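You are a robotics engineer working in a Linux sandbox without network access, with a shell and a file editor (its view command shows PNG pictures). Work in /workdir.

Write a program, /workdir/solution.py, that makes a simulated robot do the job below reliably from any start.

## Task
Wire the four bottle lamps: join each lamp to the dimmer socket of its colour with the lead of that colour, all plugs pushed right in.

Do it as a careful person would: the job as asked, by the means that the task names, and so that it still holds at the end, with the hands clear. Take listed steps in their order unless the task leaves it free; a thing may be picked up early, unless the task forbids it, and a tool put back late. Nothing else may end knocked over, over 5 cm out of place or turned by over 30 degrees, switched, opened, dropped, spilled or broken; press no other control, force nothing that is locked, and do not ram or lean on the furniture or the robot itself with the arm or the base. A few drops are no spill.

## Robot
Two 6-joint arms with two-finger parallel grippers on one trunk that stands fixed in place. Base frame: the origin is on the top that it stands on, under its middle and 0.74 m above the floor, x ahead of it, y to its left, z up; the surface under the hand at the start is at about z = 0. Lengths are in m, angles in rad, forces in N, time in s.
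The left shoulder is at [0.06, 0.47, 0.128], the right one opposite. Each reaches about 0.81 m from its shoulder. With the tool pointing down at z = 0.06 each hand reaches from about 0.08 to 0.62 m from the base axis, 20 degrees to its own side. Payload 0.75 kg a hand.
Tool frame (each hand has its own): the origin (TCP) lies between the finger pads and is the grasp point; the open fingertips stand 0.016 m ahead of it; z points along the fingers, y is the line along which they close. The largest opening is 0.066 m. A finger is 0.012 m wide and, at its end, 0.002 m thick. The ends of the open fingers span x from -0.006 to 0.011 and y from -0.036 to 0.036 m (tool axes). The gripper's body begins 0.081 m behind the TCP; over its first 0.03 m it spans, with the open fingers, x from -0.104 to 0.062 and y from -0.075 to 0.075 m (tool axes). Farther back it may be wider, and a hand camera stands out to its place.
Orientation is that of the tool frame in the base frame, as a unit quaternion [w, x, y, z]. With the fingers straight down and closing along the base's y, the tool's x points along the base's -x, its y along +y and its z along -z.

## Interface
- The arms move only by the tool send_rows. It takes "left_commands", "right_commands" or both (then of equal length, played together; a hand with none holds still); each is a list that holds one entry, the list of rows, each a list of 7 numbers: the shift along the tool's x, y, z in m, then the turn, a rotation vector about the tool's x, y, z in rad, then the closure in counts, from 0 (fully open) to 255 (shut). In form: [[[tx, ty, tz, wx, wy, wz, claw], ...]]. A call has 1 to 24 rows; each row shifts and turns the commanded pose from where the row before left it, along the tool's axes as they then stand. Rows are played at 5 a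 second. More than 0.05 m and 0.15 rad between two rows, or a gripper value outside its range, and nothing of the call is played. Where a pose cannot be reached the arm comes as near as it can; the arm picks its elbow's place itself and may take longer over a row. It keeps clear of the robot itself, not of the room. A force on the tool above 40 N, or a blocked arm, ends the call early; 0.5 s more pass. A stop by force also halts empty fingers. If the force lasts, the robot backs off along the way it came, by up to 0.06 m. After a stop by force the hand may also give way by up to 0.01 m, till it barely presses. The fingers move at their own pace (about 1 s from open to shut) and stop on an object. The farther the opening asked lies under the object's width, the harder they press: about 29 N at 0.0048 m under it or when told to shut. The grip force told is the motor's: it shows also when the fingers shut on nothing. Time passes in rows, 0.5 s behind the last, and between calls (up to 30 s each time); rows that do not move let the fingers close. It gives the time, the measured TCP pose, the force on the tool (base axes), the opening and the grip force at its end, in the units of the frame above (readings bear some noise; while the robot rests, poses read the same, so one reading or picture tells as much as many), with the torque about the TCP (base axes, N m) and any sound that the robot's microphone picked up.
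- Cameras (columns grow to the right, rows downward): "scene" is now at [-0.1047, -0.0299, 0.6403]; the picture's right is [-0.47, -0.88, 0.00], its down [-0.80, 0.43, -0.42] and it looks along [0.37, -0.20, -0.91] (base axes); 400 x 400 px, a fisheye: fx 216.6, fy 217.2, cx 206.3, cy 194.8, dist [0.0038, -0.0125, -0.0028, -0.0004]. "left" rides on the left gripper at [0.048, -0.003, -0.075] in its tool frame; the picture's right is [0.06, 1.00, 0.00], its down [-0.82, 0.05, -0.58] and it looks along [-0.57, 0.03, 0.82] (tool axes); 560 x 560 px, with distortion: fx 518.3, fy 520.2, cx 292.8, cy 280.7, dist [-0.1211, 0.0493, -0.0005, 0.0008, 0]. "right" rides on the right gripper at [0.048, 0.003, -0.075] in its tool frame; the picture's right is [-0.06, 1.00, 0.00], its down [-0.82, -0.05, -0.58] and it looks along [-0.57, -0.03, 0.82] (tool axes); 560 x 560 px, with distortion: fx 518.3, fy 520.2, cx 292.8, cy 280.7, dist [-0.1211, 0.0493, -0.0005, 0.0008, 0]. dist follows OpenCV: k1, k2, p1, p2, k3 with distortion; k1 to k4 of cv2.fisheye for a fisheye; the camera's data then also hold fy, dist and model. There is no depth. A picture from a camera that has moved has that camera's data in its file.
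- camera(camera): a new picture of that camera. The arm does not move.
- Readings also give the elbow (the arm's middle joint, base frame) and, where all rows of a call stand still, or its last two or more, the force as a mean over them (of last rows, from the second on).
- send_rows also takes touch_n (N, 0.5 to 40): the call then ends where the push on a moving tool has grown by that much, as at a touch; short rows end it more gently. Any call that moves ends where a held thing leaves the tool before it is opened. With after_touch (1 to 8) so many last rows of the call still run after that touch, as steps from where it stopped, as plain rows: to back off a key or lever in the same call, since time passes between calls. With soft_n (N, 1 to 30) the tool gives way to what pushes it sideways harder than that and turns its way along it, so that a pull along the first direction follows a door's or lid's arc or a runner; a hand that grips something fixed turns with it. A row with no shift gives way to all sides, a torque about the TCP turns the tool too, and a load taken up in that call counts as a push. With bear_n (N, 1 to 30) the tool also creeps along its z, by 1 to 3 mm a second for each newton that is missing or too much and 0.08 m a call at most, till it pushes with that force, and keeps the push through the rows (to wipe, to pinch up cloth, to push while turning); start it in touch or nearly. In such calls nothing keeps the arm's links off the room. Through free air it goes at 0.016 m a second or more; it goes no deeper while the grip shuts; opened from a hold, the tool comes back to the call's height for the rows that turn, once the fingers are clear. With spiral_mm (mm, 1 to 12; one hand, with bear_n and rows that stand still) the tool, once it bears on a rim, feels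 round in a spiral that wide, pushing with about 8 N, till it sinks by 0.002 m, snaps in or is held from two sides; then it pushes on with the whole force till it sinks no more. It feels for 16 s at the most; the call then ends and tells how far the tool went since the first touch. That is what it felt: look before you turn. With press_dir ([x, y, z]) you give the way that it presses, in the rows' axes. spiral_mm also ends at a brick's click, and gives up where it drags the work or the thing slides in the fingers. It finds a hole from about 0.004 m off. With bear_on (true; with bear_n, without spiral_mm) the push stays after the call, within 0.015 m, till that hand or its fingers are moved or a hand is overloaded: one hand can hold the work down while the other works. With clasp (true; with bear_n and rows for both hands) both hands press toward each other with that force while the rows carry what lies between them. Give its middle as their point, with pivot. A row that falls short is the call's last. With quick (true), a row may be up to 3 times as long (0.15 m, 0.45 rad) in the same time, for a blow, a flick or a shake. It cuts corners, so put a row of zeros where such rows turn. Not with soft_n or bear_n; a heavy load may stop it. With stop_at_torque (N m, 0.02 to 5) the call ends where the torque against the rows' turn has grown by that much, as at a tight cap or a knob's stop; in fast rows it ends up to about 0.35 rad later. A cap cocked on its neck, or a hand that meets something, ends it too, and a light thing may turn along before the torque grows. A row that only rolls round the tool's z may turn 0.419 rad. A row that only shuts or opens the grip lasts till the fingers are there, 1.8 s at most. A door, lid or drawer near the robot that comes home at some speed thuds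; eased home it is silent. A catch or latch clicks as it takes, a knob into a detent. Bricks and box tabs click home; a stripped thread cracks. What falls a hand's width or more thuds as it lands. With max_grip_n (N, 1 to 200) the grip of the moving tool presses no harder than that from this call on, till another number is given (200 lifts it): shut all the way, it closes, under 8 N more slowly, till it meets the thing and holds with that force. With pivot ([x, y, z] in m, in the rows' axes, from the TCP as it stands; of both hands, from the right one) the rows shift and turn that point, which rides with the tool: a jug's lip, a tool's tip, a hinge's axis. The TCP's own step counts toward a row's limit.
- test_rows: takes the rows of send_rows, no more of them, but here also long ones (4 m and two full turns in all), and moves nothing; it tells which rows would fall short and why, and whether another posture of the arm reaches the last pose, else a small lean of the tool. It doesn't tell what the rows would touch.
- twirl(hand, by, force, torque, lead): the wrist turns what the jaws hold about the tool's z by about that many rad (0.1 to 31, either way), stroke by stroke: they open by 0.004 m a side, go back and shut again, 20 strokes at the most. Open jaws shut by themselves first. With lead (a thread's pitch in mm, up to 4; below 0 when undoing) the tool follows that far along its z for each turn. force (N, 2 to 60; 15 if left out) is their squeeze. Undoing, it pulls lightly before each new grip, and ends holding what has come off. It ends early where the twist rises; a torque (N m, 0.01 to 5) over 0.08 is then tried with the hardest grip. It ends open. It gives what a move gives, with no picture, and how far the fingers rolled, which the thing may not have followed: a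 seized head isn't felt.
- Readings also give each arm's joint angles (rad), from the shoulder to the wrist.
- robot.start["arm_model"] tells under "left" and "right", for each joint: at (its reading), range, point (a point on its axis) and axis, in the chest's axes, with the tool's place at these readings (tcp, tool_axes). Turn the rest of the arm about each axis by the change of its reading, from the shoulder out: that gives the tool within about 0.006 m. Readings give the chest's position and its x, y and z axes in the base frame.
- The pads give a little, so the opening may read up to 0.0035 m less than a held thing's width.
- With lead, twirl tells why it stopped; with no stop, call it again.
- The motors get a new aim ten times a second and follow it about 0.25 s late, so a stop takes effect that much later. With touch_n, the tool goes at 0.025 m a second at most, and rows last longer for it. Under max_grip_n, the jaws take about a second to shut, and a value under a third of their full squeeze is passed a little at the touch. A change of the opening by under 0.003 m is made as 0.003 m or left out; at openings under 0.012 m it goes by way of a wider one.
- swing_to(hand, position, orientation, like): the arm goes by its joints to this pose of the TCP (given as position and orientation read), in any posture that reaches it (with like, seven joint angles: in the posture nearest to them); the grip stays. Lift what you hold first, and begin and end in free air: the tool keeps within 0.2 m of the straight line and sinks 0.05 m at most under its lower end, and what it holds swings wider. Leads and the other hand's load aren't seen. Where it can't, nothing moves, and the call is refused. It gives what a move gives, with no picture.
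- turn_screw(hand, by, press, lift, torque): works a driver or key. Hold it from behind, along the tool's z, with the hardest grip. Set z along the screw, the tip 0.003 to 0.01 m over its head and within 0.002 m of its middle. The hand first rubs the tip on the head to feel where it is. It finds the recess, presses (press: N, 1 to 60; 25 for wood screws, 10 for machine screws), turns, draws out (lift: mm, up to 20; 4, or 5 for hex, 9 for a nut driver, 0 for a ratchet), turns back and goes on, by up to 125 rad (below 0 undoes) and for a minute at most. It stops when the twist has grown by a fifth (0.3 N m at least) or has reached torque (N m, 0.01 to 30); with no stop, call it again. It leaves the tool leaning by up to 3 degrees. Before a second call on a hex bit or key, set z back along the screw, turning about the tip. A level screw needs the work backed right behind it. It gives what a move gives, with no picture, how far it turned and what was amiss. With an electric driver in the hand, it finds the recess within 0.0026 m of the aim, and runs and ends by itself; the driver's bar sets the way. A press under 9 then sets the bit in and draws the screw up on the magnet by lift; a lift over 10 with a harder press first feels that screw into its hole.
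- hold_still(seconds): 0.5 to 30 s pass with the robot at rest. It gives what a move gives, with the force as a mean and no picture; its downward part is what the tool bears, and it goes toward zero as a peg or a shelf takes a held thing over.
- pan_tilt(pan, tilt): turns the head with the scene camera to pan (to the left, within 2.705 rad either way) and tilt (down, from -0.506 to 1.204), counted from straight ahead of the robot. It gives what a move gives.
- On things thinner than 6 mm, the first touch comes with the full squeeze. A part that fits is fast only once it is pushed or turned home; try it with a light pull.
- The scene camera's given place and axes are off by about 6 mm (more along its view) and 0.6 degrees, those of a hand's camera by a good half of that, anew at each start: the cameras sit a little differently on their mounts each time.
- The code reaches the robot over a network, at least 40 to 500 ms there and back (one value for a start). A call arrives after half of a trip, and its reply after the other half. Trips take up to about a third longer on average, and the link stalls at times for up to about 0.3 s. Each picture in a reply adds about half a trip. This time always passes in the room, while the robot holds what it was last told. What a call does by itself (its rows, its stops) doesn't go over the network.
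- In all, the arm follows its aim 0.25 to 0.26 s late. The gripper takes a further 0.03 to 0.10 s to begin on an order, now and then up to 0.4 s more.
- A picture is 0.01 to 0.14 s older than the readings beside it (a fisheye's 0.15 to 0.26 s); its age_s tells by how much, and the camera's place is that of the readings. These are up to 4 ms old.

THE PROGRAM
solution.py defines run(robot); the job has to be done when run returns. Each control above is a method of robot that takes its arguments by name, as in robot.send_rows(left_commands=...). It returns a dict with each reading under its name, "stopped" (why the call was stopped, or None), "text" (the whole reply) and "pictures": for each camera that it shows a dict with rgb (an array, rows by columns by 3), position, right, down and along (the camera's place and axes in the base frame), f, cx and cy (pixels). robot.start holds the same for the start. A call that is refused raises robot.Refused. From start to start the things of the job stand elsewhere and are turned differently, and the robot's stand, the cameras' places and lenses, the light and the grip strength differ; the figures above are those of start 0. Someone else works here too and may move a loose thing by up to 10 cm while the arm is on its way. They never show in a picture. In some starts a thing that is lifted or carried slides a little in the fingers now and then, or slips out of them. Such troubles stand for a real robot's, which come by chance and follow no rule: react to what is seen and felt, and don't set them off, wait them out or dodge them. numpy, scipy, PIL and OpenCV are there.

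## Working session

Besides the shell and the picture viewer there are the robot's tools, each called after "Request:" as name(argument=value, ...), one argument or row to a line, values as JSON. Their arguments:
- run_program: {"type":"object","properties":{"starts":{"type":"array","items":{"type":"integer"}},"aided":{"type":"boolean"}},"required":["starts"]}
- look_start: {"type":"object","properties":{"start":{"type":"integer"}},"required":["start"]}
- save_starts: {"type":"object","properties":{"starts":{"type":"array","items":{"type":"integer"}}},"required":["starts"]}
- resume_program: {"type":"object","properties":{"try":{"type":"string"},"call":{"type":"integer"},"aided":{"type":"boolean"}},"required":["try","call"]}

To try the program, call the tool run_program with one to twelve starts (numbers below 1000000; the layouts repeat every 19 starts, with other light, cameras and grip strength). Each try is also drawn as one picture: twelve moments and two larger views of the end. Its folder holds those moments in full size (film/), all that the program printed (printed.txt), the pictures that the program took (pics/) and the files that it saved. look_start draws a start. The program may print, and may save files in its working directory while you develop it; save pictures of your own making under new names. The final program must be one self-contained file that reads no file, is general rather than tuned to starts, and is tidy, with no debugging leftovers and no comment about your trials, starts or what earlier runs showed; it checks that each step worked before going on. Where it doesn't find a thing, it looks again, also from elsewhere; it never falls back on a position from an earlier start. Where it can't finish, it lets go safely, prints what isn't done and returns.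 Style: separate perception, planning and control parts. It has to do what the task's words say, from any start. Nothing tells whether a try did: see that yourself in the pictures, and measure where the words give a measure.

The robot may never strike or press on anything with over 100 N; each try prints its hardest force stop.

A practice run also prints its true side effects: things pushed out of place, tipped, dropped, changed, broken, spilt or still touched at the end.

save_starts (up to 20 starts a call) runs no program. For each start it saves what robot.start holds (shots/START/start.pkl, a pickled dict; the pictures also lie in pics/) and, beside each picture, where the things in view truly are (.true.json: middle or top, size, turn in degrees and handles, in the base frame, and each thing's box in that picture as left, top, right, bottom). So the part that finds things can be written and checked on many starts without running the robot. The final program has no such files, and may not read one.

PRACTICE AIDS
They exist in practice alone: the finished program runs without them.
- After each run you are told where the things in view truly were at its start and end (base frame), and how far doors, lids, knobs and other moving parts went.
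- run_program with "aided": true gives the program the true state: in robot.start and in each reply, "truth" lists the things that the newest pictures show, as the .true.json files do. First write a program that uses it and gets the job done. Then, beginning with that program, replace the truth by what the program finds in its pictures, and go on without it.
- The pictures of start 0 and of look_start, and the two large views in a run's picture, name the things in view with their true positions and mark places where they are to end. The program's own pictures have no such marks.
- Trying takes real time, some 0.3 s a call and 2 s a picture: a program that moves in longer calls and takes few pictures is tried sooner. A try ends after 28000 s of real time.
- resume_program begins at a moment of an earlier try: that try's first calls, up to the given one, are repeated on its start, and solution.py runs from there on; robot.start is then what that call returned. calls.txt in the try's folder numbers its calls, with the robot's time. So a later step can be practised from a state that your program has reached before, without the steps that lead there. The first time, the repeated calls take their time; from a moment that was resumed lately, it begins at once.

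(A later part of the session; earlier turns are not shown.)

```bash
cd /workdir && cat src/b_perception.py
```

```text
# --------------------------------------------------------------------------
# Perception
# --------------------------------------------------------------------------

def told_pose(picture):
    axes = np.array([picture["right"], picture["down"], picture["along"]]).T
    return pose(Rotation.from_matrix(axes).as_matrix(), picture["position"])


class Lens:
    """Maps points in a camera's axes to pixels and back."""

    def __init__(self, picture):
        self.focal = np.array([picture["f"], picture["fy"]])
        self.centre = np.array([picture["cx"], picture["cy"]])
        self.matrix = np.array([[self.focal[0], 0, self.centre[0]],
                                [0, self.focal[1], self.centre[1]], [0, 0, 1.0]])
        self.dist = np.array(picture["dist"], float)
        self.fisheye = picture["model"] == "fisheye"

    def pixels(self, points):
        """For the hand camera; points far outside the view stay outside."""
        flat = np.clip(points[..., :2] / np.maximum(points[..., 2:], 1e-3), -3, 3)
        x, y = flat[..., 0], flat[..., 1]
        k1, k2, p1, p2, k3 = self.dist
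        r2 = x * x + y * y
        gain = 1 + r2 * (k1 + r2 * (k2 + r2 * k3))
        bent = np.stack([x * gain + 2 * p1 * x * y + p2 * (r2 + 2 * x * x),
                         y * gain + 2 * p2 * x * y + p1 * (r2 + 2 * y * y)], -1)
        return bent * self.focal + self.centre

    def rays(self, pixels):
        undistort = cv2.fisheye.undistortPoints if self.fisheye else cv2.undistortPoints
        flat = undistort(np.array(pixels, float).reshape(-1, 1, 2), self.matrix, self.dist)[:, 0]
        return unit(np.c_[flat, np.ones(len(flat))])


def disc(radius):
    return cv2.getStructuringElement(cv2.MORPH_ELLIPSE, (2 * radius + 1,) * 2)


def closed(mask, radius):
    """The mask with its narrow gaps filled."""
    return cv2.morphologyEx(mask.astype(np.uint8), cv2.MORPH_CLOSE, disc(radius)) > 0


class View:
    """A picture, sorted by colour, with the pose that it was taken from."""

    def __init__(self, picture, camera, joints=None):
        self.lens, self.camera, self.joints = Lens(picture), camera, joints
        self.image = picture["rgb"].astype(np.float32) / 255
        self.size = np.array(self.image.shape[1::-1])
        smooth = cv2.GaussianBlur(self.image, (0, 0), 0.8)
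        hue, sat, self.value = cv2.split(cv2.cvtColor(smooth, cv2.COLOR_RGB2HSV))
        self.hue, self.sat = hue, sat
        lit = self.value > 0.2
        self.masks = {
            "pink": lit & (((hue > 330) | (hue < 4)) & (sat > 0.3)
                           | (hue > 295) & (hue <= 330) & (sat > 0.17)),
            "yellow": lit & (hue < 68) & ((hue > 41) & (sat > 0.36) | (hue > 36) & (sat > 0.6)),
            "green": lit & (hue > 85) & (hue < 175) & (sat > 0.2),
            "blue": lit & (hue > 180) & (hue < 228) & (sat > 0.26)}
        gleam = (self.value > 0.8) & ~np.any(list(self.masks.values()), 0)
        for mask in self.masks.values():
            mask |= gleam & closed(mask, 5)

    def pixels(self, points):
        return self.lens.pixels(within(self.camera, points))

    def holds(self, pixels, margin=4):
        return ((pixels > margin) & (pixels < self.size - 1 - margin)).all(-1)

    def on_plane(self, pixels, point, normal=UP):
        """Where the rays of these pixels meet a plane."""
        rays = self.lens.rays(pixels) @ self.camera[:3, :3].T
        eye = self.camera[:3, 3]
        return eye + rays * (((point - eye) @ normal) / (rays @ normal))[:, None]


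def sample(image, pixels):
    """The image's values at an array of pixels."""
    pixels = np.asarray(pixels, np.float32)
    grid = pixels if pixels.ndim == 3 else pixels.reshape(-1, 1, 2)
    out = cv2.remap(image.astype(np.float32), grid, None, cv2.INTER_LINEAR)
    return out.reshape(pixels.shape[:-1] + image.shape[2:])


def find_edges(view, mask, pixels, normals, reach):
    """How far along each outward normal the mask's colour ends (NaN where it
    does not)."""
    step = 0.25
    run = np.arange(-reach - 4, reach + 4 + step / 2, step)
    lines = pixels[:, None] + run[None, :, None] * normals[:, None]
    inside, colours = sample(mask, lines) > 0.5, sample(view.image, lines)
    found = np.full(len(pixels), np.nan)
    for i, colour in enumerate(colours):
        ends = np.flatnonzero(inside[i, 14:-15] & ~inside[i, 15:-14]) + 14
        if not len(ends):
            continue
        k = ends[np.argmin(np.abs(run[ends]))]
        if not view.holds(lines[i, k]):
            continue
        for _ in range(2):
            beyond = colour[k + 9:k + 14].mean(0)
            contrast = colour[k - 13:k - 8].mean(0) - beyond
            share = (colour[k - 9:k + 10] - beyond) @ contrast / (contrast @ contrast + 1e-6)
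            found[i] = run[k - 9] + step * (np.clip(share, 0, 1).sum() - 0.5)
            k = int(np.clip(round((found[i] - run[0]) / step), 14, len(run) - 15))
    return found


def find_lamps(picture):
    """Rough places of the lamps in the scene camera, by their labels."""
    view, lamps = View(picture, told_pose(picture)), {}
    for colour, mask in view.masks.items():
        solid = ndimage.binary_fill_holes(mask & (view.sat > 0.3))
        solid &= ndimage.binary_closing(mask, np.ones((3, 3)))
        depth = ndimage.gaussian_filter(ndimage.distance_transform_edt(solid), 1.5)
        peaks = np.argwhere((depth == ndimage.maximum_filter(depth, 15)) & (depth > 2))
        if len(peaks):
            places = view.on_plane(peaks[:, ::-1], LABEL_HEIGHT * UP)
            lamps[colour] = list(zip(depth[tuple(peaks.T)], places))
    if len(lamps) < 3:
        return None
    middle = np.median([max(found, key=lambda f: f[0])[1] for found in lamps.values()], 0)
    best = [max(found, key=lambda f: f[0] - 8 * np.linalg.norm(f[1] - middle))[1]
            for found in lamps.values()]
    return np.array(best)


def find_sockets(view):
    """The pixel of each empty socket's hole, under (colour, 'lamp' or 'dimmer')."""
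    found = {}
    for colour, mask in view.masks.items():
        filled = ndimage.binary_fill_holes(mask)
        discs, holes = ndimage.label(filled)[0], ndimage.label(filled & ~mask)[0]
        for number, box in enumerate(ndimage.find_objects(holes), 1):
            box = tuple(slice(max(s.start - 3, 0), s.stop + 3) for s in box)
            hole = holes[box] == number
            if not 4 <= hole.sum() <= 4000:
                continue
            hole = ndimage.binary_dilation(hole)
            value = view.value[box]
            bright = np.median(value[ndimage.binary_dilation(hole, iterations=2) & ~hole])
            dark = value[hole].min()
            if dark > 0.55 * bright:
                continue
            weight = np.clip(((bright - value) / (bright - dark) - 0.35) / 0.3, 0, 1) * hole
            pixel = np.array(ndimage.center_of_mass(weight))[::-1] + [box[1].start, box[0].start]
            disc = discs == discs[box][hole].max()
            size = np.sqrt(disc.sum() / np.pi)
            middle = np.array(ndimage.center_of_mass(disc))[::-1]
            if np.linalg.norm(middle - pixel) > 0.2 * size or not 6 < disc.sum() / weight.sum() < 45:
                continue
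            away = ndimage.distance_transform_edt(~disc)
            around = (away > 2) & (away < 3 + 0.1 * size) & (view.value > 0.25)
            if around.any():
                found[colour, "dimmer" if np.median(view.sat[around]) < 0.3 else "lamp"] = pixel
    return found


def find_fingers(views):
    """The open fingers, which stay dark in pictures from several places: their
    mask and the pixels of their tips' corners, or None."""
    value = np.percentile([view.value for view in views], 75, axis=0)
    height, width = value.shape
    limit = 0.62 * np.median(value[:height // 5])
    dark = ndimage.label(ndimage.binary_opening(value < limit, np.ones((3, 3))))[0]
    left, right = dark[int(0.75 * height), 10], dark[int(0.6 * height), width - 5]
    if not left or not right or left == right:
        return None
    corners = []
    for finger, way in ((left, [0.8, -0.6]), (right, [-0.8, -0.6])):
        pixels = np.argwhere(dark == finger)[:, ::-1]
        corners.append(pixels[np.argsort(pixels @ way)[-4:]].mean(0))
    return ndimage.binary_dilation(np.isin(dark, [left, right]), iterations=5), np.array(corners)


class Row:
    """The lamps and the dimmer, which stand side by side.  Its frame lies on
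    the table under the sockets, with x into them."""

    BOTTLE_BACK = 0.035     # from a lamp's socket to its axis
    HALF_BASE = 0.036

    def __init__(self, lamp_sockets, shoulder):
        middle = lamp_sockets.mean(0) * [1, 1, 0]
        along = np.linalg.svd((lamp_sockets - middle)[:, :2])[2][0]
        inward = np.array([along[1], -along[0], 0.0])
        self.inward = inward * np.sign(inward @ (middle - shoulder))
        self.yaw = yaw_of(self.inward)
        self.frame = level(middle, self.yaw)
        self.bottles = within(self.frame, lamp_sockets)[:, :2] + [self.BOTTLE_BACK, 0]
        self.ends = (self.bottles[:, 1].min() - self.HALF_BASE,
                     self.bottles[:, 1].max() + self.HALF_BASE)

    def seated(self, socket_place):
        """The frame of a plug that is right in."""
        return level(socket_place - PLUG_HALF * self.inward, self.yaw)


def plug_outline(view, frame, flanks):
    """Points on the outline of a plug's body, in its own axes (x toward the
    pin), and the outline's outward normals in the picture."""
    count = 48
    angles = np.tile(np.linspace(0, 2 * np.pi, count, endpoint=False), 2)
    rims = np.c_[np.repeat([-PLUG_HALF, PLUG_HALF], count),
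                 PLUG_RADIUS * np.cos(angles), PLUG_RADIUS * np.sin(angles)]
    pixels = view.pixels(apply(frame, rims))
    hull = ConvexHull(pixels, qhull_options="QJ").vertices
    points, normals = [], []
    for a, b in zip(hull, np.roll(hull, -1)):
        side = pixels[b] - pixels[a]
        if (a < count) != (b < count):
            parts = np.linspace(0.12, 0.88, 10) if flanks else []
        else:
            parts = [0.5] if np.linalg.norm(side) > 0.3 else []
        for part in parts:
            points.append(rims[a] + part * (rims[b] - rims[a]))
            normals.append(unit(np.array([side[1], -side[0]])))
    return np.reshape(points, (-1, 3)), np.reshape(normals, (-1, 2))


def fit_plug(view, colour, guess, spread, reach, flanks=True):
    """Fit a plug's frame to its outline, which is sought within reach.
    spread tells how far it may lie from the guess: shift along its x, y, z
    and turn about its y, z.  Gives the frame and the share of the outline
    that was seen where it should be."""
    def posed(x):
        return guess @ motion(np.r_[x[:3], 0.0, x[3:]])

    def misses(x):
        return ((view.pixels(apply(posed(x), points)) - edges) * normals).sum(1)[seen] / 0.7

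    x = np.zeros(5)
    scale = view.lens.focal[0] / np.linalg.norm(guess[:3, 3] - view.camera[:3, 3])
    for part in (1.0, 0.3, 0.0):
        points, normals = plug_outline(view, posed(x), flanks)
        if len(points) < 10:
            return guess, 0.0
        pixels = view.pixels(apply(posed(x), points))
        offsets = find_edges(view, view.masks[colour], pixels, normals, round(2 + part * reach * scale))
        edges, seen = pixels + offsets[:, None] * normals, np.isfinite(offsets)
        if seen.sum() < 8:
            return guess, 0.0
        x = fit(lambda x: (misses(x), x / spread), x, rounds=4)
    return posed(x), (np.abs(misses(x)) < 2).sum() / len(points)


@dataclass
class Plug:
    colour: str
    frame: np.ndarray       # middle of the body, x toward the pin
    quality: float
    view: View

    @property
    def place(self):
        return self.frame[:3, 3]


def plug_scores(view, colour, places, yaws):
    """How much like a plug the picture looks at each place and heading: a
    thick body with nothing of its colour beside or ahead, and a thin cord behind."""
    axes = np.c_[np.cos(yaws), np.sin(yaws), np.zeros(len(yaws))][None]
    rays = unit(places - view.camera[:3, 3])[:, None]
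    across = np.cross(axes, rays)
    sine = np.linalg.norm(across, axis=-1, keepdims=True)
    across = across / sine
    end = PLUG_HALF + PLUG_RADIUS * np.sqrt(1 - np.minimum(sine, 1) ** 2) / sine
    others = np.any([mask for name, mask in view.masks.items() if name != colour], 0)
    shade = np.maximum(view.masks[colour], 0.4 * others)

    def share(image, spots):
        points = np.stack([places[:, None] + along * axes + side * across for along, side in spots], 2)
        return sample(image, view.pixels(points).reshape(len(places), -1, 2)).reshape(points.shape[:3]).mean(2)

    body = share(shade, [(a, s) for a in (-0.011, -0.004, 0.004, 0.011) for s in (-0.0045, 0.0045)])
    cord = share(shade, [(-end - a, 0) for a in (0.002, 0.005, 0.008, 0.011)])
    own = view.masks[colour]
    beside = share(own, [(a, s) for a in (-0.008, 0.0, 0.008) for s in (-0.008, 0.008)])
    neck = share(own, [(-end - a, s) for a in (0.003, 0.008) for s in (-0.0052, 0.0052)])
    ahead = share(own, [(end + a, s) for a in (0.003, 0.007) for s in (-0.002, 0.002)])
    return body + 0.5 * (cord - 1) - 0.6 * beside - 0.4 * neck - 0.4 * ahead


def find_plugs(view, colour, row):
    """The plugs of one colour that lie on the table in front of the row."""
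    depth = ndimage.distance_transform_edt(view.masks[colour])
    pixels = np.argwhere(depth > 3)[:, ::-1]
    if not len(pixels):
        return []
    places = view.on_plane(pixels, PLUG_RADIUS * UP)
    distance = within(view.camera, places)[:, 2]
    radius = depth[depth > 3] * distance / view.lens.focal[0]
    in_front = (view.camera[2, 3] > 0.2 * distance) & (within(row.frame, places)[:, 0] < 0)
    places = places[in_front & (radius > 0.6 * PLUG_RADIUS) & (radius < 1.7 * PLUG_RADIUS)]
    if not len(places):
        return []
    places = places[np.unique(np.round(places[:, :2] / 0.0015), axis=0, return_index=True)[1]]
    yaws = np.radians(np.arange(0, 360, 10))
    scores = plug_scores(view, colour, places, yaws)
    spread = np.array([0.005, 0.005, 1e-4, 0.002, 0.2])
    plugs = []
    while scores.max() > 0.6 and len(plugs) < 4:
        i, j = np.unravel_index(scores.argmax(), scores.shape)
        frame, quality = fit_plug(view, colour, level(places[i], yaws[j]), spread, 0.003)
        if quality > 0.4 and all(np.linalg.norm(frame[:3, 3] - other.place) > 0.009 for other in plugs):
            plugs.append(Plug(colour, frame, quality, view))
        scores[np.linalg.norm(places - places[i], axis=1) < 0.01] = 0
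    return plugs


def refind_plug(plug, view):
    """The plug's frame as a second, closer picture shows it, also if it rests
    on something; None if it is not there any more."""
    sight = plug.view.camera[:3, 3] - plug.place
    spread = np.array([0.002, 0.003, 0.002, 0.1, 0.1])
    fits = [fit_plug(view, plug.colour, shifted(plug.frame, lift * sight / sight[2]), spread, 0.004)
            for lift in (0.0, 0.005, 0.01)]
    frame, quality = max(fits, key=lambda found: found[1])
    return frame if quality > 0.45 else None


def find_held_plug(view, colour, expected):
    """The frame of the plug between the fingers, which may have slid or
    turned there, or None."""
    spread = np.array([0.003, 0.001, 0.002, 0.1, 0.04])
    best, best_quality = None, 0.55
    for slide, drop, pitch in product((0, -0.005, 0.005), (0, -0.003, 0.003), (0, -0.25, 0.25)):
        guess = expected @ level((slide, 0, drop), 0, pitch)
        frame, quality = fit_plug(view, colour, guess, spread, 0.0025, flanks=False)
        if quality > best_quality:
            best, best_quality = frame, quality
        if quality > 0.72:
            break
    return best


def standing_out(views, colour, seated):
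    """By how much the plug in a socket stands farther out than one that is
    right in; None if no picture shows a plug there."""
    spread = np.array([0.005, 0.001, 0.001, 0.03, 0.03])
    fits = [fit_plug(view, colour, seated @ pose(place=(-out, 0, 0)), spread, 0.003)
            for view in views if view.holds(view.pixels(seated[:3, 3]), 40) for out in (0, 0.006)]
    frame, quality = max(fits, key=lambda found: found[1], default=(None, 0))
    return -within(seated, frame[:3, 3])[0] if quality > 0.33 else None


def mosaic(views, layers, fingers, places):
    """One layer for each view, sampled at these places, each in the view that
    sees it most steeply; NaN where none does."""
    steepest = np.zeros(places.shape[:2])
    out = np.full(places.shape[:2] + layers[0].shape[2:], np.nan, np.float32)
    for view, layer in zip(views, layers):
        pixels = view.pixels(places)
        steep = unit(view.camera[:3, 3] - places)[..., 2]
        better = view.holds(pixels) & (sample(fingers, pixels) < 0.5) & (steep > steepest)
        steepest[better], out[better] = steep[better], sample(layer, pixels)[better]
    return out


class Table:
    """A map of what lies in front of the row: the leads by colour, and
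    anything else that is not bare table.  seated gives, for each colour, the
    frames of the plugs that are in."""

    CELL = 0.001

    def __init__(self, views, row, fingers, seated):
        self.row = row
        x = np.arange(-0.34, self.CELL, self.CELL)
        y = np.arange(row.ends[0] - 0.28, row.ends[1] + 0.28, self.CELL)
        self.corner = np.array([x[0], y[0]])
        self.places = apply(row.frame, np.stack(np.meshgrid(x, y, ARCH[1][-1], indexing="ij"), -1)[:, :, 0])
        picture = mosaic(views, [cv2.blur(view.image, (3, 3)) for view in views], fingers, self.places)
        self.seen = np.isfinite(picture[..., 0])
        tint = picture / (picture.sum(2, keepdims=True) + 1e-3)
        odd = np.linalg.norm(tint - np.median(tint[self.seen], 0), axis=2) > 0.075
        from_core = self.distances(self.distances(~np.pad(odd, 1))[1:-1, 1:-1] > 0.018)
        self.clutter = from_core < 0.018
        self.leads = {}
        for colour in COLOURS:
            rise = np.zeros(self.seen.shape)
            for frame in seated[colour]:
                aside = np.abs(y - within(row.frame, frame[:3, 3])[1])
                share = np.clip((0.03 - 0.45 * x[:, None] - aside) / 0.02, 0, 1)
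                rise = np.maximum(rise, share * (np.interp(-x, *ARCH) - ARCH[1][-1])[:, None])
            places = self.places + rise[..., None] * UP
            lead = mosaic(views, [view.masks[colour] for view in views], fingers, places) > 0.5
            self.leads[colour] = lead & (from_core > 0.024)
        self.others = {colour: np.any([lead for name, lead in self.leads.items() if name != colour], 0)
                       for colour in COLOURS}

    def cells(self, points):
        """Index of the cells under these points."""
        index = np.round((within(self.row.frame, points)[..., :2] - self.corner) / self.CELL).astype(int)
        return tuple(np.moveaxis(np.clip(index, 0, np.array(self.seen.shape) - 1), -1, 0))

    def distances(self, mask):
        """How far each cell is from the mask."""
        far = cv2.distanceTransform((~mask).astype(np.uint8), cv2.DIST_L2, cv2.DIST_MASK_PRECISE)
        return np.minimum(far * self.CELL, 1.0)

    def free_beside(self, colour, frame, radius):
        """How far to the right and to the left of a plug's or cord's axis the
        fingertips find no other lead."""
        x, y = np.meshgrid(np.arange(-0.010, 0.007, self.CELL), np.arange(0, 0.02, self.CELL))
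        free = []
        for side in (-1, 1):
            cells = self.cells(apply(frame, np.stack([x, side * y, 0 * x], -1)))
            own = self.leads[colour][cells] & (y > radius + 0.005)
            free.append(y[own | self.others[colour][cells] | ~self.seen[cells]].min(initial=0.02))
        return np.array(free)

    def covering(self, colour):
        """The colours of the leads that cross over this one."""
        gaps = closed(self.leads[colour], 8) & ~self.leads[colour]
        return {name for name, lead in self.leads.items() if (lead & gaps).sum() > 5}

    def along_cord(self, colour, start):
        """For each cell of a lead, how far it is along the cord from the place
        start (inf for other cells).  Short hidden stretches are bridged."""
        own = self.leads[colour]
        out = np.full(own.shape, np.inf)
        if not own.any():
            return out
        gap = self.distances(own)
        nodes = (gap < 0.005) | (gap < 0.02) & (self.others[colour] | ~self.seen)
        nodes = self.distances(nodes) < 0.002
        number = np.pad(np.where(nodes, np.cumsum(nodes).reshape(own.shape) - 1, -1), 1, constant_values=-1)
        cost = np.where(own, 1.0, 1.5)[nodes] * self.CELL
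        rows, columns = np.nonzero(nodes)
        links = []
        for dr, dc in ((0, 1), (1, 0), (1, 1), (1, -1)):
            other = number[rows + 1 + dr, columns + 1 + dc]
            here = np.flatnonzero(other >= 0)
            links.append((np.hypot(dr, dc) * (cost[here] + cost[other[here]]) / 2, here, other[here]))
        length, first, second = map(np.concatenate, zip(*links))
        graph = sparse.csr_matrix((length, (first, second)), shape=(len(cost),) * 2)
        source = np.argmin(np.linalg.norm(self.places[nodes] - start, axis=1) + ~own[nodes])
        out[nodes] = dijkstra(graph, directed=False, indices=source)
        return np.where(own, out, np.inf)

    def far_end(self, colour, start):
        """The place of the lead that is farthest along the cord from start."""
        run = self.along_cord(colour, start)
        return self.places[np.unravel_index(np.where(np.isfinite(run), run, -1).argmax(), run.shape)]

    def some_cord(self, colour):
        """A place on the longest piece of a lead, or None."""
        pieces = ndimage.label(self.leads[colour], np.ones((3, 3)))[0]
        sizes = np.bincount(pieces.ravel())[1:]
        return self.places[pieces == sizes.argmax() + 1][0] if sizes.max(initial=0) > 100 else None

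    def cord_at(self, colour, place, yaw):
        """The frame of the cord near a place, x along it and nearest to the
        heading; None unless a single cord runs there."""
        places = self.places[self.leads[colour]]
        for _ in range(2):
            near = places[np.linalg.norm((places - place)[:, :2], axis=1) < 0.012]
            if len(near) < 40:
                return None
            place = near.mean(0)
        spread, axes = np.linalg.svd(near - place, full_matrices=False)[1:]
        if spread[1] > 0.42 * spread[0]:
            return None
        return level(place, yaw_of(axes[0] * (1 if axes[0] @ heading(yaw) > 0 else -1)))


def loose_plugs(views, row, colour, table, seated):
    """The plugs of a lead that lie on the table; seated are the frames of those that are in."""
    def is_seated(plug):
        eye = plug.view.camera[:3, 3]
        return any(np.linalg.norm(np.cross(frame[:3, 3] - eye, unit(plug.place - eye))) < 0.016
                   for frame in seated)

    def merit(plug):
        return plug.quality + 0.3 * unit(plug.view.camera[:3, 3] - plug.place)[2]

    plugs = []
    for plug in sorted((p for view in views for p in find_plugs(view, colour, row)), key=merit, reverse=True):
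        offsets = [np.abs(within(other.frame, plug.place)[:2]) for other in plugs]
        if (all(along > 0.025 or across > 0.01 for along, across in offsets)
                and not is_seated(plug) and not table.clutter[table.cells(plug.place)]):
            plugs.append(plug)
    return plugs[:2 - len(seated)]


class Calibration:
    """Fits the arm's errors and the sockets' places to all that its camera saw."""

    def __init__(self, body, lens):
        self.body, self.lens = body, lens
        self.sightings = []     # (joint angles, landmark, pixel)
        self.places = {}        # landmark -> place
        self.fingertips = None

    def note(self, view, landmark, pixel, height):
        """A landmark at a known height was seen at this pixel."""
        self.sightings.append((view.joints, landmark, pixel))
        if landmark not in self.places:
            self.places[landmark] = view.on_plane(pixel, height * UP)[0]

    def note_sockets(self, view):
        for socket, pixel in find_sockets(view).items():
            self.note(view, socket, pixel, SOCKET_HEIGHT)

    def note_plugs(self, view, row):
        for colour in COLOURS:
            for plug in find_plugs(view, colour, row):
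                if plug.quality < 0.7:
                    continue
                known = [mark for mark, place in self.places.items()
                         if mark[0] == colour and np.linalg.norm(place - plug.place) < 0.02]
                mark = known[0] if known else (colour, len(self.places))
                self.note(view, mark, view.pixels(plug.place), PLUG_RADIUS)

    def update(self):
        """Refit; gives the usual miss in pixels."""
        marks = list(self.places)
        joints, seen, pixels = zip(*self.sightings)
        joints, pixels = np.array(joints), np.array(pixels)
        which = [marks.index(mark) for mark in seen]
        heights = np.array([self.places[mark][2] for mark in marks])
        tips = TIP_CORNER * [[1, -1, 1], [1, 1, 1]]

        def unpack(x):
            return self.body.with_errors(x[:18]), np.c_[x[18:].reshape(-1, 2), heights]

        def residuals(x):
            body, places = unpack(x)
            cameras = body.camera(joints)
            local = np.einsum("na,nab->nb", places[which] - cameras[:, :3, 3], cameras[:, :3, :3])
            prior = x[:18] / Body.SPREAD
            if self.fingertips is not None:
                prior = np.r_[prior, (self.lens.pixels(within(body.mount, tips)) - self.fingertips).ravel() / 2]
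            return (self.lens.pixels(local) - pixels).ravel() / 1.5, prior

        x = fit(residuals, np.r_[self.body.errors, np.ravel([self.places[m][:2] for m in marks])], 20)
        self.body, places = unpack(x)
        self.places = dict(zip(marks, places))
        return float(1.5 * np.median(np.abs(residuals(x)[0])))

    def sockets(self):
        """The sockets that were seen more than once."""
        seen = [mark for _, mark, _ in self.sightings]
        return {mark: place for mark, place in self.places.items()
                if mark[1] in ("lamp", "dimmer") and seen.count(mark) > 1}
```

```bash
cd /workdir && cat src/c_planning.py
```

```text
# --------------------------------------------------------------------------
# Planning
# --------------------------------------------------------------------------

WAIST_LIMIT = 1.32          # beyond this turn the arm meets the robot's own frame
ELBOW_RANGE = (0.35, 2.98)  # neither stretched nor folded onto itself
WRIST_BEND = 0.14           # a straighter wrist would whirl the forearm round
FOOT = (0.105, 0.14)        # radius and height of the arm's foot
PAD = np.array([0.002, 0.0, 0.012])     # where the fingers hold a plug
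PIN_TIP = np.array([PLUG_HALF + PIN_LENGTH, 0.0, 0.0])
HOVER = 0.025               # height over a grip at which the hand looks again
RELEASE = 0.022             # opening that lets go of a plug in its socket
CARRY = 0.05                # height at which a plug passes over the others


def box_points(x, y, z, step=0.014):
    grids = [np.linspace(lo, hi, int(np.ceil((hi - lo) / step)) + 1) for lo, hi in (x, y, z)]
    points = np.stack(np.meshgrid(*grids, indexing="ij"), -1)
    shell = np.ones(points.shape[:3], bool)
    shell[1:-1, 1:-1, 1:-1] = False
    return points[shell]


HAND_BODY = np.vstack([
    box_points((-0.03, 0.03), (-0.075, 0.075), (-0.111, -0.081)),      # finger rail
    box_points((0.03, 0.062), (-0.025, 0.025), (-0.111, -0.075)),      # camera
    box_points((-0.104, -0.03), (-0.023, 0.023), (-0.14, -0.092)),     # bracket
    box_points((-0.115, -0.104), (-0.023, 0.023), (-0.14, -0.115)),
    box_points((-0.04, 0.04), (-0.04, 0.04), (-0.24, -0.125), 0.027)])  # wrist


def finger_points(opening, held=None):
    """Points on both fingers, which are wedges, and on a plug that they hold."""
    points = []
    for back in (0.0, 0.005, 0.01, 0.017, 0.025, 0.035, 0.048, 0.062, 0.078):
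        for x in np.linspace(-0.003 - 0.25 * back, 0.007 + 0.2 * back, 3):
            for y in (0.0, 0.002 + 0.42 * back):
                points += [(x, side * (opening / 2 + y), TIP_CORNER[2] - back) for side in (-1, 1)]
    if held is not None:
        points += list(apply(held, box_points((0, PIN_TIP[0]), (-0.004, 0.004), (-0.004, 0.004))))
    return np.array(points)


def gripping(frame, tilt, flip=False):
    """The tool's pose for taking the plug or cord that has this frame, with
    the fingertips as deep as the table lets them go."""
    dip = -np.arcsin(frame[2, 0])
    yaw = yaw_of(frame[:3, 0])
    tool = tool_pose((0, 0, 0), yaw + np.pi * flip, tilt + (dip if flip else -dip))
    tips = apply(tool, [(-0.003, 0, TIP_CORNER[2]), (TIP_CORNER[0], 0, TIP_CORNER[2])])
    height = max(frame[2, 3] - PLUG_RADIUS, 0) + 0.0003 - tips[:, 2].min()
    return shifted(tool, np.r_[frame[:2, 3] - apply(tool, PAD)[:2], height])


def presenting(socket, held, gap, dip=0.0, rise=0.0):
    """The tool's pose that has the held plug's pin so far before a socket."""
    return socket @ level((-gap, 0, rise), 0, dip) @ pose(place=-PIN_TIP) @ np.linalg.inv(held)


def inspecting(socket, held):
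    """Before a socket, dipped so that the plug shows against the table."""
    return presenting(socket, held, 0.045, np.radians(18), 0.004)


class Room:
    """What the hand has to keep clear of."""

    BOTTLE = ([0.0, 0.145, 0.19, 0.21], [0.032, 0.032, 0.016, 0.016])   # heights, radii
    ROW_HEIGHT = 0.066

    def __init__(self, row, foot, doubt=0.0):
        self.row, self.foot, self.doubt = row, foot, doubt
        self.seated = []
        self.table, self.clutter = None, []

    def update(self, table, seated):
        """Small strange things count as low, wide ones as walls."""
        self.table, self.seated = table, seated
        parts = ndimage.label(table.clutter)[0]
        wide = (np.bincount(parts.ravel()) * table.CELL ** 2 > 0.007)[parts]
        self.clutter = [(table.distances(table.clutter & ~wide), 0.065),
                        (table.distances(table.clutter & wide), 0.3)]

    def clearance(self, points):
        """Distance of each point from the nearest thing, but for the table."""
        row = self.row
        x, y, z = within(row.frame, points).T
        outside = np.array([-x, np.maximum(row.ends[0] - y, y - row.ends[1]), z - self.ROW_HEIGHT])
        gaps = [np.linalg.norm(np.maximum(outside, 0), axis=0) + np.minimum(outside.max(0), 0)]
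        radial = np.hypot(x[:, None] - row.bottles[:, 0], y[:, None] - row.bottles[:, 1]).min(1)
        gaps.append(np.maximum(radial - np.interp(z, *self.BOTTLE), z - self.BOTTLE[0][-1]))
        for frame in self.seated:
            along, side, up = within(frame, points).T
            behind = np.maximum(-2 * PLUG_HALF - along, 0)
            gaps.append(np.linalg.norm([behind, side, up], axis=0) - PLUG_RADIUS)
        for distances, height in self.clutter:
            gaps.append(np.maximum(distances[self.table.cells(points)] - 0.005, z - height))
        foot = np.maximum(np.linalg.norm((points - self.foot)[:, :2], axis=1) - FOOT[0], z - FOOT[1])
        return np.minimum(np.min(gaps, 0) - self.doubt, foot + 0.008)

    def admits(self, tool, fingers, margin=0.004):
        body = apply(tool, HAND_BODY)
        return (body[:, 2].min() > 0.015 and self.clearance(body).min() > margin + 0.005
                and self.clearance(apply(tool, fingers)).min() > margin)


def steps(start, goal, shift, turn):
    """Poses on the straight way from start to goal, at most so far apart."""
    gap = difference(goal, start)
    count = int(np.ceil(max(np.linalg.norm(gap[:3]) / shift, np.linalg.norm(gap[3:]) / turn, 1e-6)))
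    return [between(start, goal, (k + 1) / count) for k in range(count)]


def leeway(body, q):
    """How far each joint is from the nearer end of its useful range."""
    low, high = body.chain.low + 0.04, body.chain.high - 0.04
    low[[0, 2, 4]] = -WAIST_LIMIT, ELBOW_RANGE[0], WRIST_BEND
    high[[0, 2]] = WAIST_LIMIT, ELBOW_RANGE[1]
    return np.minimum(q - low, high - q)


def in_reach(body, poses):
    """Whether the arm takes all these poses with ease."""
    return bool((leeway(body, body.posture(poses)) > [0.015, 0.02, 0.02, 0.1, 0.12, 0.1]).all())


def trace(body, q, poses, spare=0.0):
    """Joint angles for each pose in turn, or None if the arm can't follow
    with that much to spare."""
    path = body.posture(poses)
    smooth = np.abs(np.diff(np.vstack([q, path]), axis=0)) < 0.7
    roomy = leeway(body, path) > np.minimum(spare, leeway(body, q) - 0.002)
    return list(path) if (smooth & roomy).all() else None


def passable(body, room, q, corners, fingers, margin=0.004):
    """The joint angles at the end of a free way through these poses, or None."""
    poses = [p for a, b in zip([body.tool(q)] + corners, corners) for p in steps(a, b, 0.02, 0.11)]
    path = trace(body, q, poses, 0.01)
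    return path[-1] if path and all(room.admits(p, fingers, margin) for p in poses) else None


def route(body, room, q, goal, fingers):
    """A free way to the goal, as its corners and the joint angles at its end:
    straight, else by way of poses farther off the row.  None if there is none."""
    def retreats(tool):
        yield []
        for away, up in ((0.0, 0.04), (0.04, 0.04), (0.08, 0.06), (0.0, max(0.25 - tool[2, 3], 0))):
            yield [shifted(tool, up * UP - away * room.row.inward)]

    start = body.tool(q)
    margin = 0.004 if room.admits(start, fingers) else -0.004
    middle = within(room.row.frame, (start[:3, 3] + goal[:3, 3]) / 2)
    hubs = [[]] + [[tool_pose(apply(room.row.frame, (-0.15, y, 0.12)), room.row.yaw, 0.2)]
                   for y in (middle[1], 0.0)]
    ways = [a + hub + b + [goal] for hub in hubs for a in retreats(start) for b in retreats(goal)]
    for way in sorted(ways, key=len):
        end = passable(body, room, q, way, fingers, margin)
        if end is not None:
            return way, end
    return None


def viewpoints(body, room, target, distance, tilts, turn=0, roll=0):
    """Tool poses from which the camera looks at the target, the best first
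    (angles in degrees)."""
    options = [(abs(extra) / 15 + rank, turn + extra, tilt)
               for extra in range(-60, 61, 15) for rank, tilt in enumerate(tilts)]
    fingers = finger_points(FULL_OPENING)
    for _, yaw, tilt in sorted(options):
        tool = tool_pose((0, 0, 0), room.row.yaw + np.radians(yaw), np.radians(tilt), np.radians(roll))
        tool = shifted(tool, target - apply(tool @ body.mount, (0, 0, distance)))
        if tool[2, 3] > 0.06 and room.admits(tool, fingers, 0.015) and in_reach(body, [tool]):
            yield tool


def approach(body, room, place, held):
    """The frame of the socket at this place, rolled about its axis so that the
    hand can push the held plug in; None if no roll will do."""
    for roll in np.radians([0, 12, -12, 24, -24]):
        socket = level(place, room.row.yaw) @ motion([0, 0, 0, roll, 0, 0])
        poses = [inspecting(socket, held)] + [presenting(socket, held, gap) for gap in (0.02, -0.012)]
        if in_reach(body, poses) and room.admits(poses[-1], finger_points(RELEASE), 0.001):
            return socket
    return None


def hanging(first, second):
    """Points along the cord between two plugs, as a smooth curve of its length."""
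    t = np.linspace(0, 1, 60)[:, None]
    blend = t * t * (3 - 2 * t)
    chord = (1 - blend) * first[:3, 3] + blend * second[:3, 3]
    bulge = -3 * t * (1 - t) * ((1 - t) * first[:3, 0] + t * second[:3, 0])
    curves = chord + np.arange(0.02, 0.3, 0.01)[:, None, None] * bulge
    lengths = np.linalg.norm(np.diff(curves, axis=1), axis=2).sum(1)
    return curves[np.abs(lengths - CORD_LENGTH - 2 * PLUG_HALF).argmin()]


@dataclass(eq=False)
class End:
    """An end of a lead that has yet to go in; plug is None where the plug is hidden."""
    colour: str
    frame: np.ndarray
    plug: Plug
    socket: tuple = None

    @property
    def place(self):
        return self.frame[:3, 3]


@dataclass
class Grip:
    end: End
    frame: np.ndarray       # of the plug or the cord, x toward the pin
    run: float              # from the plug along the cord; 0 on the plug
    offset: np.ndarray      # of the fingers from that frame
    opening: float
    tilt: float
    flip: bool
    cost: float

    @property
    def tool(self):
        return gripping(self.frame @ self.offset, self.tilt, self.flip)

    def held(self, tool):
        """The frame in the tool's axes once the closing fingers have drawn it into line."""
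        frame = np.linalg.inv(tool) @ self.frame @ pose(self.offset[:3, :3])
        frame[1, 3] = 0.0
        return frame


@dataclass
class Step:
    """Take a grip, then plug in or, given a way, lay the lead down at its end."""
    grip: Grip
    way: list = None


class Planner:
    """Chooses the next step: a plug that can go in as it lies, else a move
    that brings one to a free place within reach.  tried lists the places of
    earlier grips that put no plug in."""

    MOVE_COST = 2.0
    TILTS = {40: 0.0, 30: 0.0, 20: 0.1, 47: 0.4}        # degrees: cost
    TURNS = {0: 0.0, 12: 0.1, -12: 0.1, 24: 0.3, -24: 0.3}
    SLIDES = {-0.002: 0.0, -0.007: 0.12, 0.003: 0.2}    # along the plug: cost

    def __init__(self, body, q, room, sockets, plugged, plugs, tried):
        self.body, self.q, self.room = body, q, room
        self.table, self.row = room.table, room.row
        self.sockets, self.plugged, self.tried = sockets, plugged, tried
        self.ends = [end for colour in COLOURS for end in self.loose_ends(colour, plugs[colour])]

    def anchors(self, colour):
        """The frames of the lead's plugs that are in."""
        return [self.row.seated(self.sockets[name]) for name in self.plugged if name[0] == colour]

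    def loose_ends(self, colour, plugs):
        """The lead's loose ends, each paired with the empty socket on its own side."""
        empty = [name for name in self.sockets if name[0] == colour and name not in self.plugged]
        ends = [End(colour, plug.frame, plug) for plug in plugs]
        known = [frame[:3, 3] for frame in [end.frame for end in ends] + self.anchors(colour)]
        while len(ends) < len(empty) and self.table.some_cord(colour) is not None:
            known.append(self.table.far_end(colour, known[-1] if known else self.table.some_cord(colour)))
            ends.append(End(colour, level(known[-1], self.row.yaw), None))
        side = self.row.frame[:3, 1]
        ends.sort(key=lambda end: end.place @ side)
        for end, name in zip(ends, sorted(empty, key=lambda name: self.sockets[name] @ side)):
            end.socket = name
        return ends

    def tries_at(self, place):
        return sum(np.linalg.norm((place - spot)[:2]) < 0.015 for spot in self.tried)

    def next_step(self):
        trouble = self.troubles()
        grips = {end: self.plugging_grip(end) for end in self.ends}

        def cost(end):
            own = grips[end].cost if grips[end] else self.MOVE_COST + (end.plug is None)
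            return trouble[end] + own + 0.4 * self.tries_at(end.place)

        for end in sorted(self.ends, key=cost):
            step = Step(grips[end]) if grips[end] else self.move(end)
            if step:
                return step
        return None

    # ---- the order

    def troubles(self):
        """For each end, the trouble to be expected if it goes in next and the
        others follow in their best order: cords that come to lie on loose
        plugs, and leads that are drawn out from under loose ones."""
        covering = {colour: self.table.covering(colour) for colour in COLOURS}

        @lru_cache(None)
        def hindrance(end, colour, done):
            loose = [other.frame for other in self.ends if other.colour == colour and other not in done]
            frames = self.anchors(colour) + [self.row.seated(self.sockets[other.socket]) for other in done] + loose
            cord = hanging(*frames) if done and len(frames) == 2 else self.table.places[self.table.leads[colour]]
            gap = np.linalg.norm((cord - end.place)[:, :2], axis=1).min(initial=1.0)
            dragged = bool(loose) and colour in covering[end.colour]
            return np.clip((0.032 - gap) / 0.02, 0, 1) + 0.3 * dragged + 0.05 * (len(loose) == 1)

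        @lru_cache(None)
        def trouble(end, done):
            now = sum(hindrance(end, colour, frozenset(other for other in done if other.colour == colour))
                      for colour in COLOURS if colour != end.colour)
            done |= {end}
            return now + min((trouble(other, done) for other in self.ends if other not in done), default=0.0)

        return {end: trouble(end, frozenset()) for end in self.ends}

    # ---- grips

    def grips(self, end, frame, run, tilts, flips):
        """Grips on a plug or a cord whose fingertips land on bare table, or at
        least beside it; the best first."""
        found = []
        slides = {0.0: 0.0} if run else self.SLIDES
        for slide, turn in product(slides, self.TURNS):
            offset = level((slide, 0, 0), np.radians(turn))
            radius = (CORD_RADIUS if run else PLUG_RADIUS) + 0.009 * abs(offset[1, 0])
            spare = self.table.free_beside(end.colour, frame @ offset, radius) - radius
            if spare.min() < (0.003 if run else -0.002):
                continue
            right, left = radius + np.clip(spare - 0.003, 0.0015, 0.007)
            offset = offset @ pose(place=(0, (left - right) / 2, 0))
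            cost = slides[slide] + self.TURNS[turn] + np.maximum(0.006 - spare, 0).sum() / 0.01
            found += [Grip(end, frame, run, offset, left + right, np.radians(tilt), flip, cost + tilts[tilt])
                      for tilt, flip in product(tilts, flips)]
        return sorted(found, key=lambda grip: grip.cost)

    def feasible(self, grip):
        tool = grip.tool
        return (in_reach(self.body, [shifted(tool, rise * UP) for rise in (0.0, HOVER, CARRY)])
                and self.room.admits(tool, finger_points(grip.opening)))

    def goes_in(self, grip):
        place = self.sockets[grip.end.socket]
        return approach(self.body, self.room, place, grip.held(grip.tool)) is not None

    def reach(self, grip):
        """The joint angles once the grip is taken, or None if there is no way to it."""
        tool, fingers = grip.tool, finger_points(grip.opening)
        found = route(self.body, self.room, self.q, shifted(tool, CARRY * UP), fingers)
        return found and passable(self.body, self.room, found[1], [tool], fingers)

    def plugging_grip(self, end):
        """The best grip with which the plug can go straight in, or None."""
        if not end.plug or self.tries_at(end.place) > 1:
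            return None
        grips = self.grips(end, end.frame, 0.0, self.TILTS, [False])
        good = (grip for grip in grips if self.feasible(grip) and self.goes_in(grip))
        return next((grip for grip in islice(good, 4) if self.reach(grip) is not None), None)

    # ---- moves

    def holds(self, end):
        """Frames by which an end can be moved and their runs, from its plug along the cord."""
        if end.plug and self.tries_at(end.place) < 3:
            yield end.frame, 0.0
        run = self.table.along_cord(end.colour, end.place)
        for far in np.arange(0.035, 0.3, 0.01):
            here, before = (np.abs(run - far + back) < 0.002 for back in (0, 0.015))
            if not (here.any() and before.any()):
                continue
            place, toward = self.table.places[here].mean(0), self.table.places[before].mean(0)
            frame = self.table.cord_at(end.colour, place, yaw_of(toward - place))
            if frame is not None and not self.tries_at(place) and all(
                    np.linalg.norm((anchor[:3, 3] - place)[:2]) > 0.1 for anchor in self.anchors(end.colour)):
                yield frame, far

    def spots(self, end):
        """Frames on free table from which the plug can go in however it turns, the best first."""
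        table = self.table
        staying = table.leads[end.colour] & ~(table.along_cord(end.colour, end.place) < 0.2)
        room = table.distances(table.others[end.colour] | table.clutter | ~table.seen)
        room = np.minimum(room, table.distances(staying) + 0.006)
        plug = np.c_[np.linspace(-0.035, 0.025, 7), np.zeros((7, 2))]
        scored = []
        for x, y, turn in product(np.arange(-0.07, -0.19, -0.02), np.arange(*self.row.ends, 0.01), (0, -0.5, 0.5)):
            frame = self.row.frame @ level((x, y, PLUG_RADIUS), turn)
            free = room[table.cells(apply(frame, plug))].min()
            far = np.linalg.norm(frame[:3, 3] - end.place)
            astray = np.linalg.norm(frame[:3, 3] - self.sockets[end.socket])
            twist = abs(wrap(yaw_of(frame[:3, 0]) - yaw_of(end.frame[:3, 0])))
            if far > 0.03:
                cost = far + 0.4 * astray + 0.02 * twist - 8 * min(free, 0.03) + 0.1 * self.tries_at(frame[:3, 3])
                scored.append((cost, frame))

        def usable(frame):
            grips = (Grip(end, frame, 0.0, level((0, 0, 0), np.radians(turn)), 0.026, np.radians(tilt), False, 0.0)
                     for turn in self.TURNS for tilt in self.TILTS)
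            return any(self.feasible(grip) and self.goes_in(grip) for grip in grips)

        found = []
        for _, frame in sorted(scored, key=lambda entry: entry[0])[:300]:
            if len(found) < 8 and all(np.linalg.norm(frame[:3, 3] - other[:3, 3]) > 0.015 for other in found):
                if all(usable(frame @ level((-0.01, 0, 0), turn)) for turn in (-0.4, 0.4)):
                    found.append(frame)
        return found

    def ways(self, grip, spot):
        """Ways for the hand after which the plug should lie on the spot.  A
        plug at the row or under another lead is first drawn back along its cord."""
        lift = (0.025 if grip.run else CARRY) * UP
        back = shifted(grip.tool, 0.004 * UP - 0.045 * heading(yaw_of(grip.frame[:3, 0])))
        if grip.run < 0.15:
            laid = spot @ pose(place=(-grip.run, 0, 0))
        else:
            laid = shifted(grip.frame, (spot[:3, 3] - grip.end.place) * [1, 1, 0])
        for anchor in self.anchors(grip.end.colour):
            if np.linalg.norm(laid[:3, 3] - anchor[:3, 3]) > CORD_LENGTH - grip.run - 0.05:
                return
        drawn, lifted = [back, shifted(back, lift)], [shifted(grip.tool, lift)]
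        if within(self.row.frame, grip.end.place)[0] > -0.03:
            starts = [drawn]
        else:
            starts = [drawn, lifted] if grip.run else [lifted]
        for start, ease in product(starts, (0.0, 0.3) if grip.run else (0.0,)):
            down = shifted(gripping(laid, grip.tilt - ease, grip.flip), 0.002 * UP)
            yield start + [shifted(down, lift + min(grip.run, 0.02) * laid[:3, 0]), down]

    def move(self, end):
        spots, tilts = self.spots(end), {15: 0.0, 30: 0.02, 0: 0.04, 42: 0.06, -15: 0.08}
        for frame, run in self.holds(end):
            for grip in islice(filter(self.feasible, self.grips(end, frame, run, tilts, [False, True])), 6):
                q, fingers = self.reach(grip), finger_points(grip.opening)
                if q is None:
                    continue
                for way in (way for spot in spots for way in self.ways(grip, spot)):
                    if in_reach(self.body, way) and passable(self.body, self.room, q, way, fingers) is not None:
                        return Step(grip, way)
        return None
```

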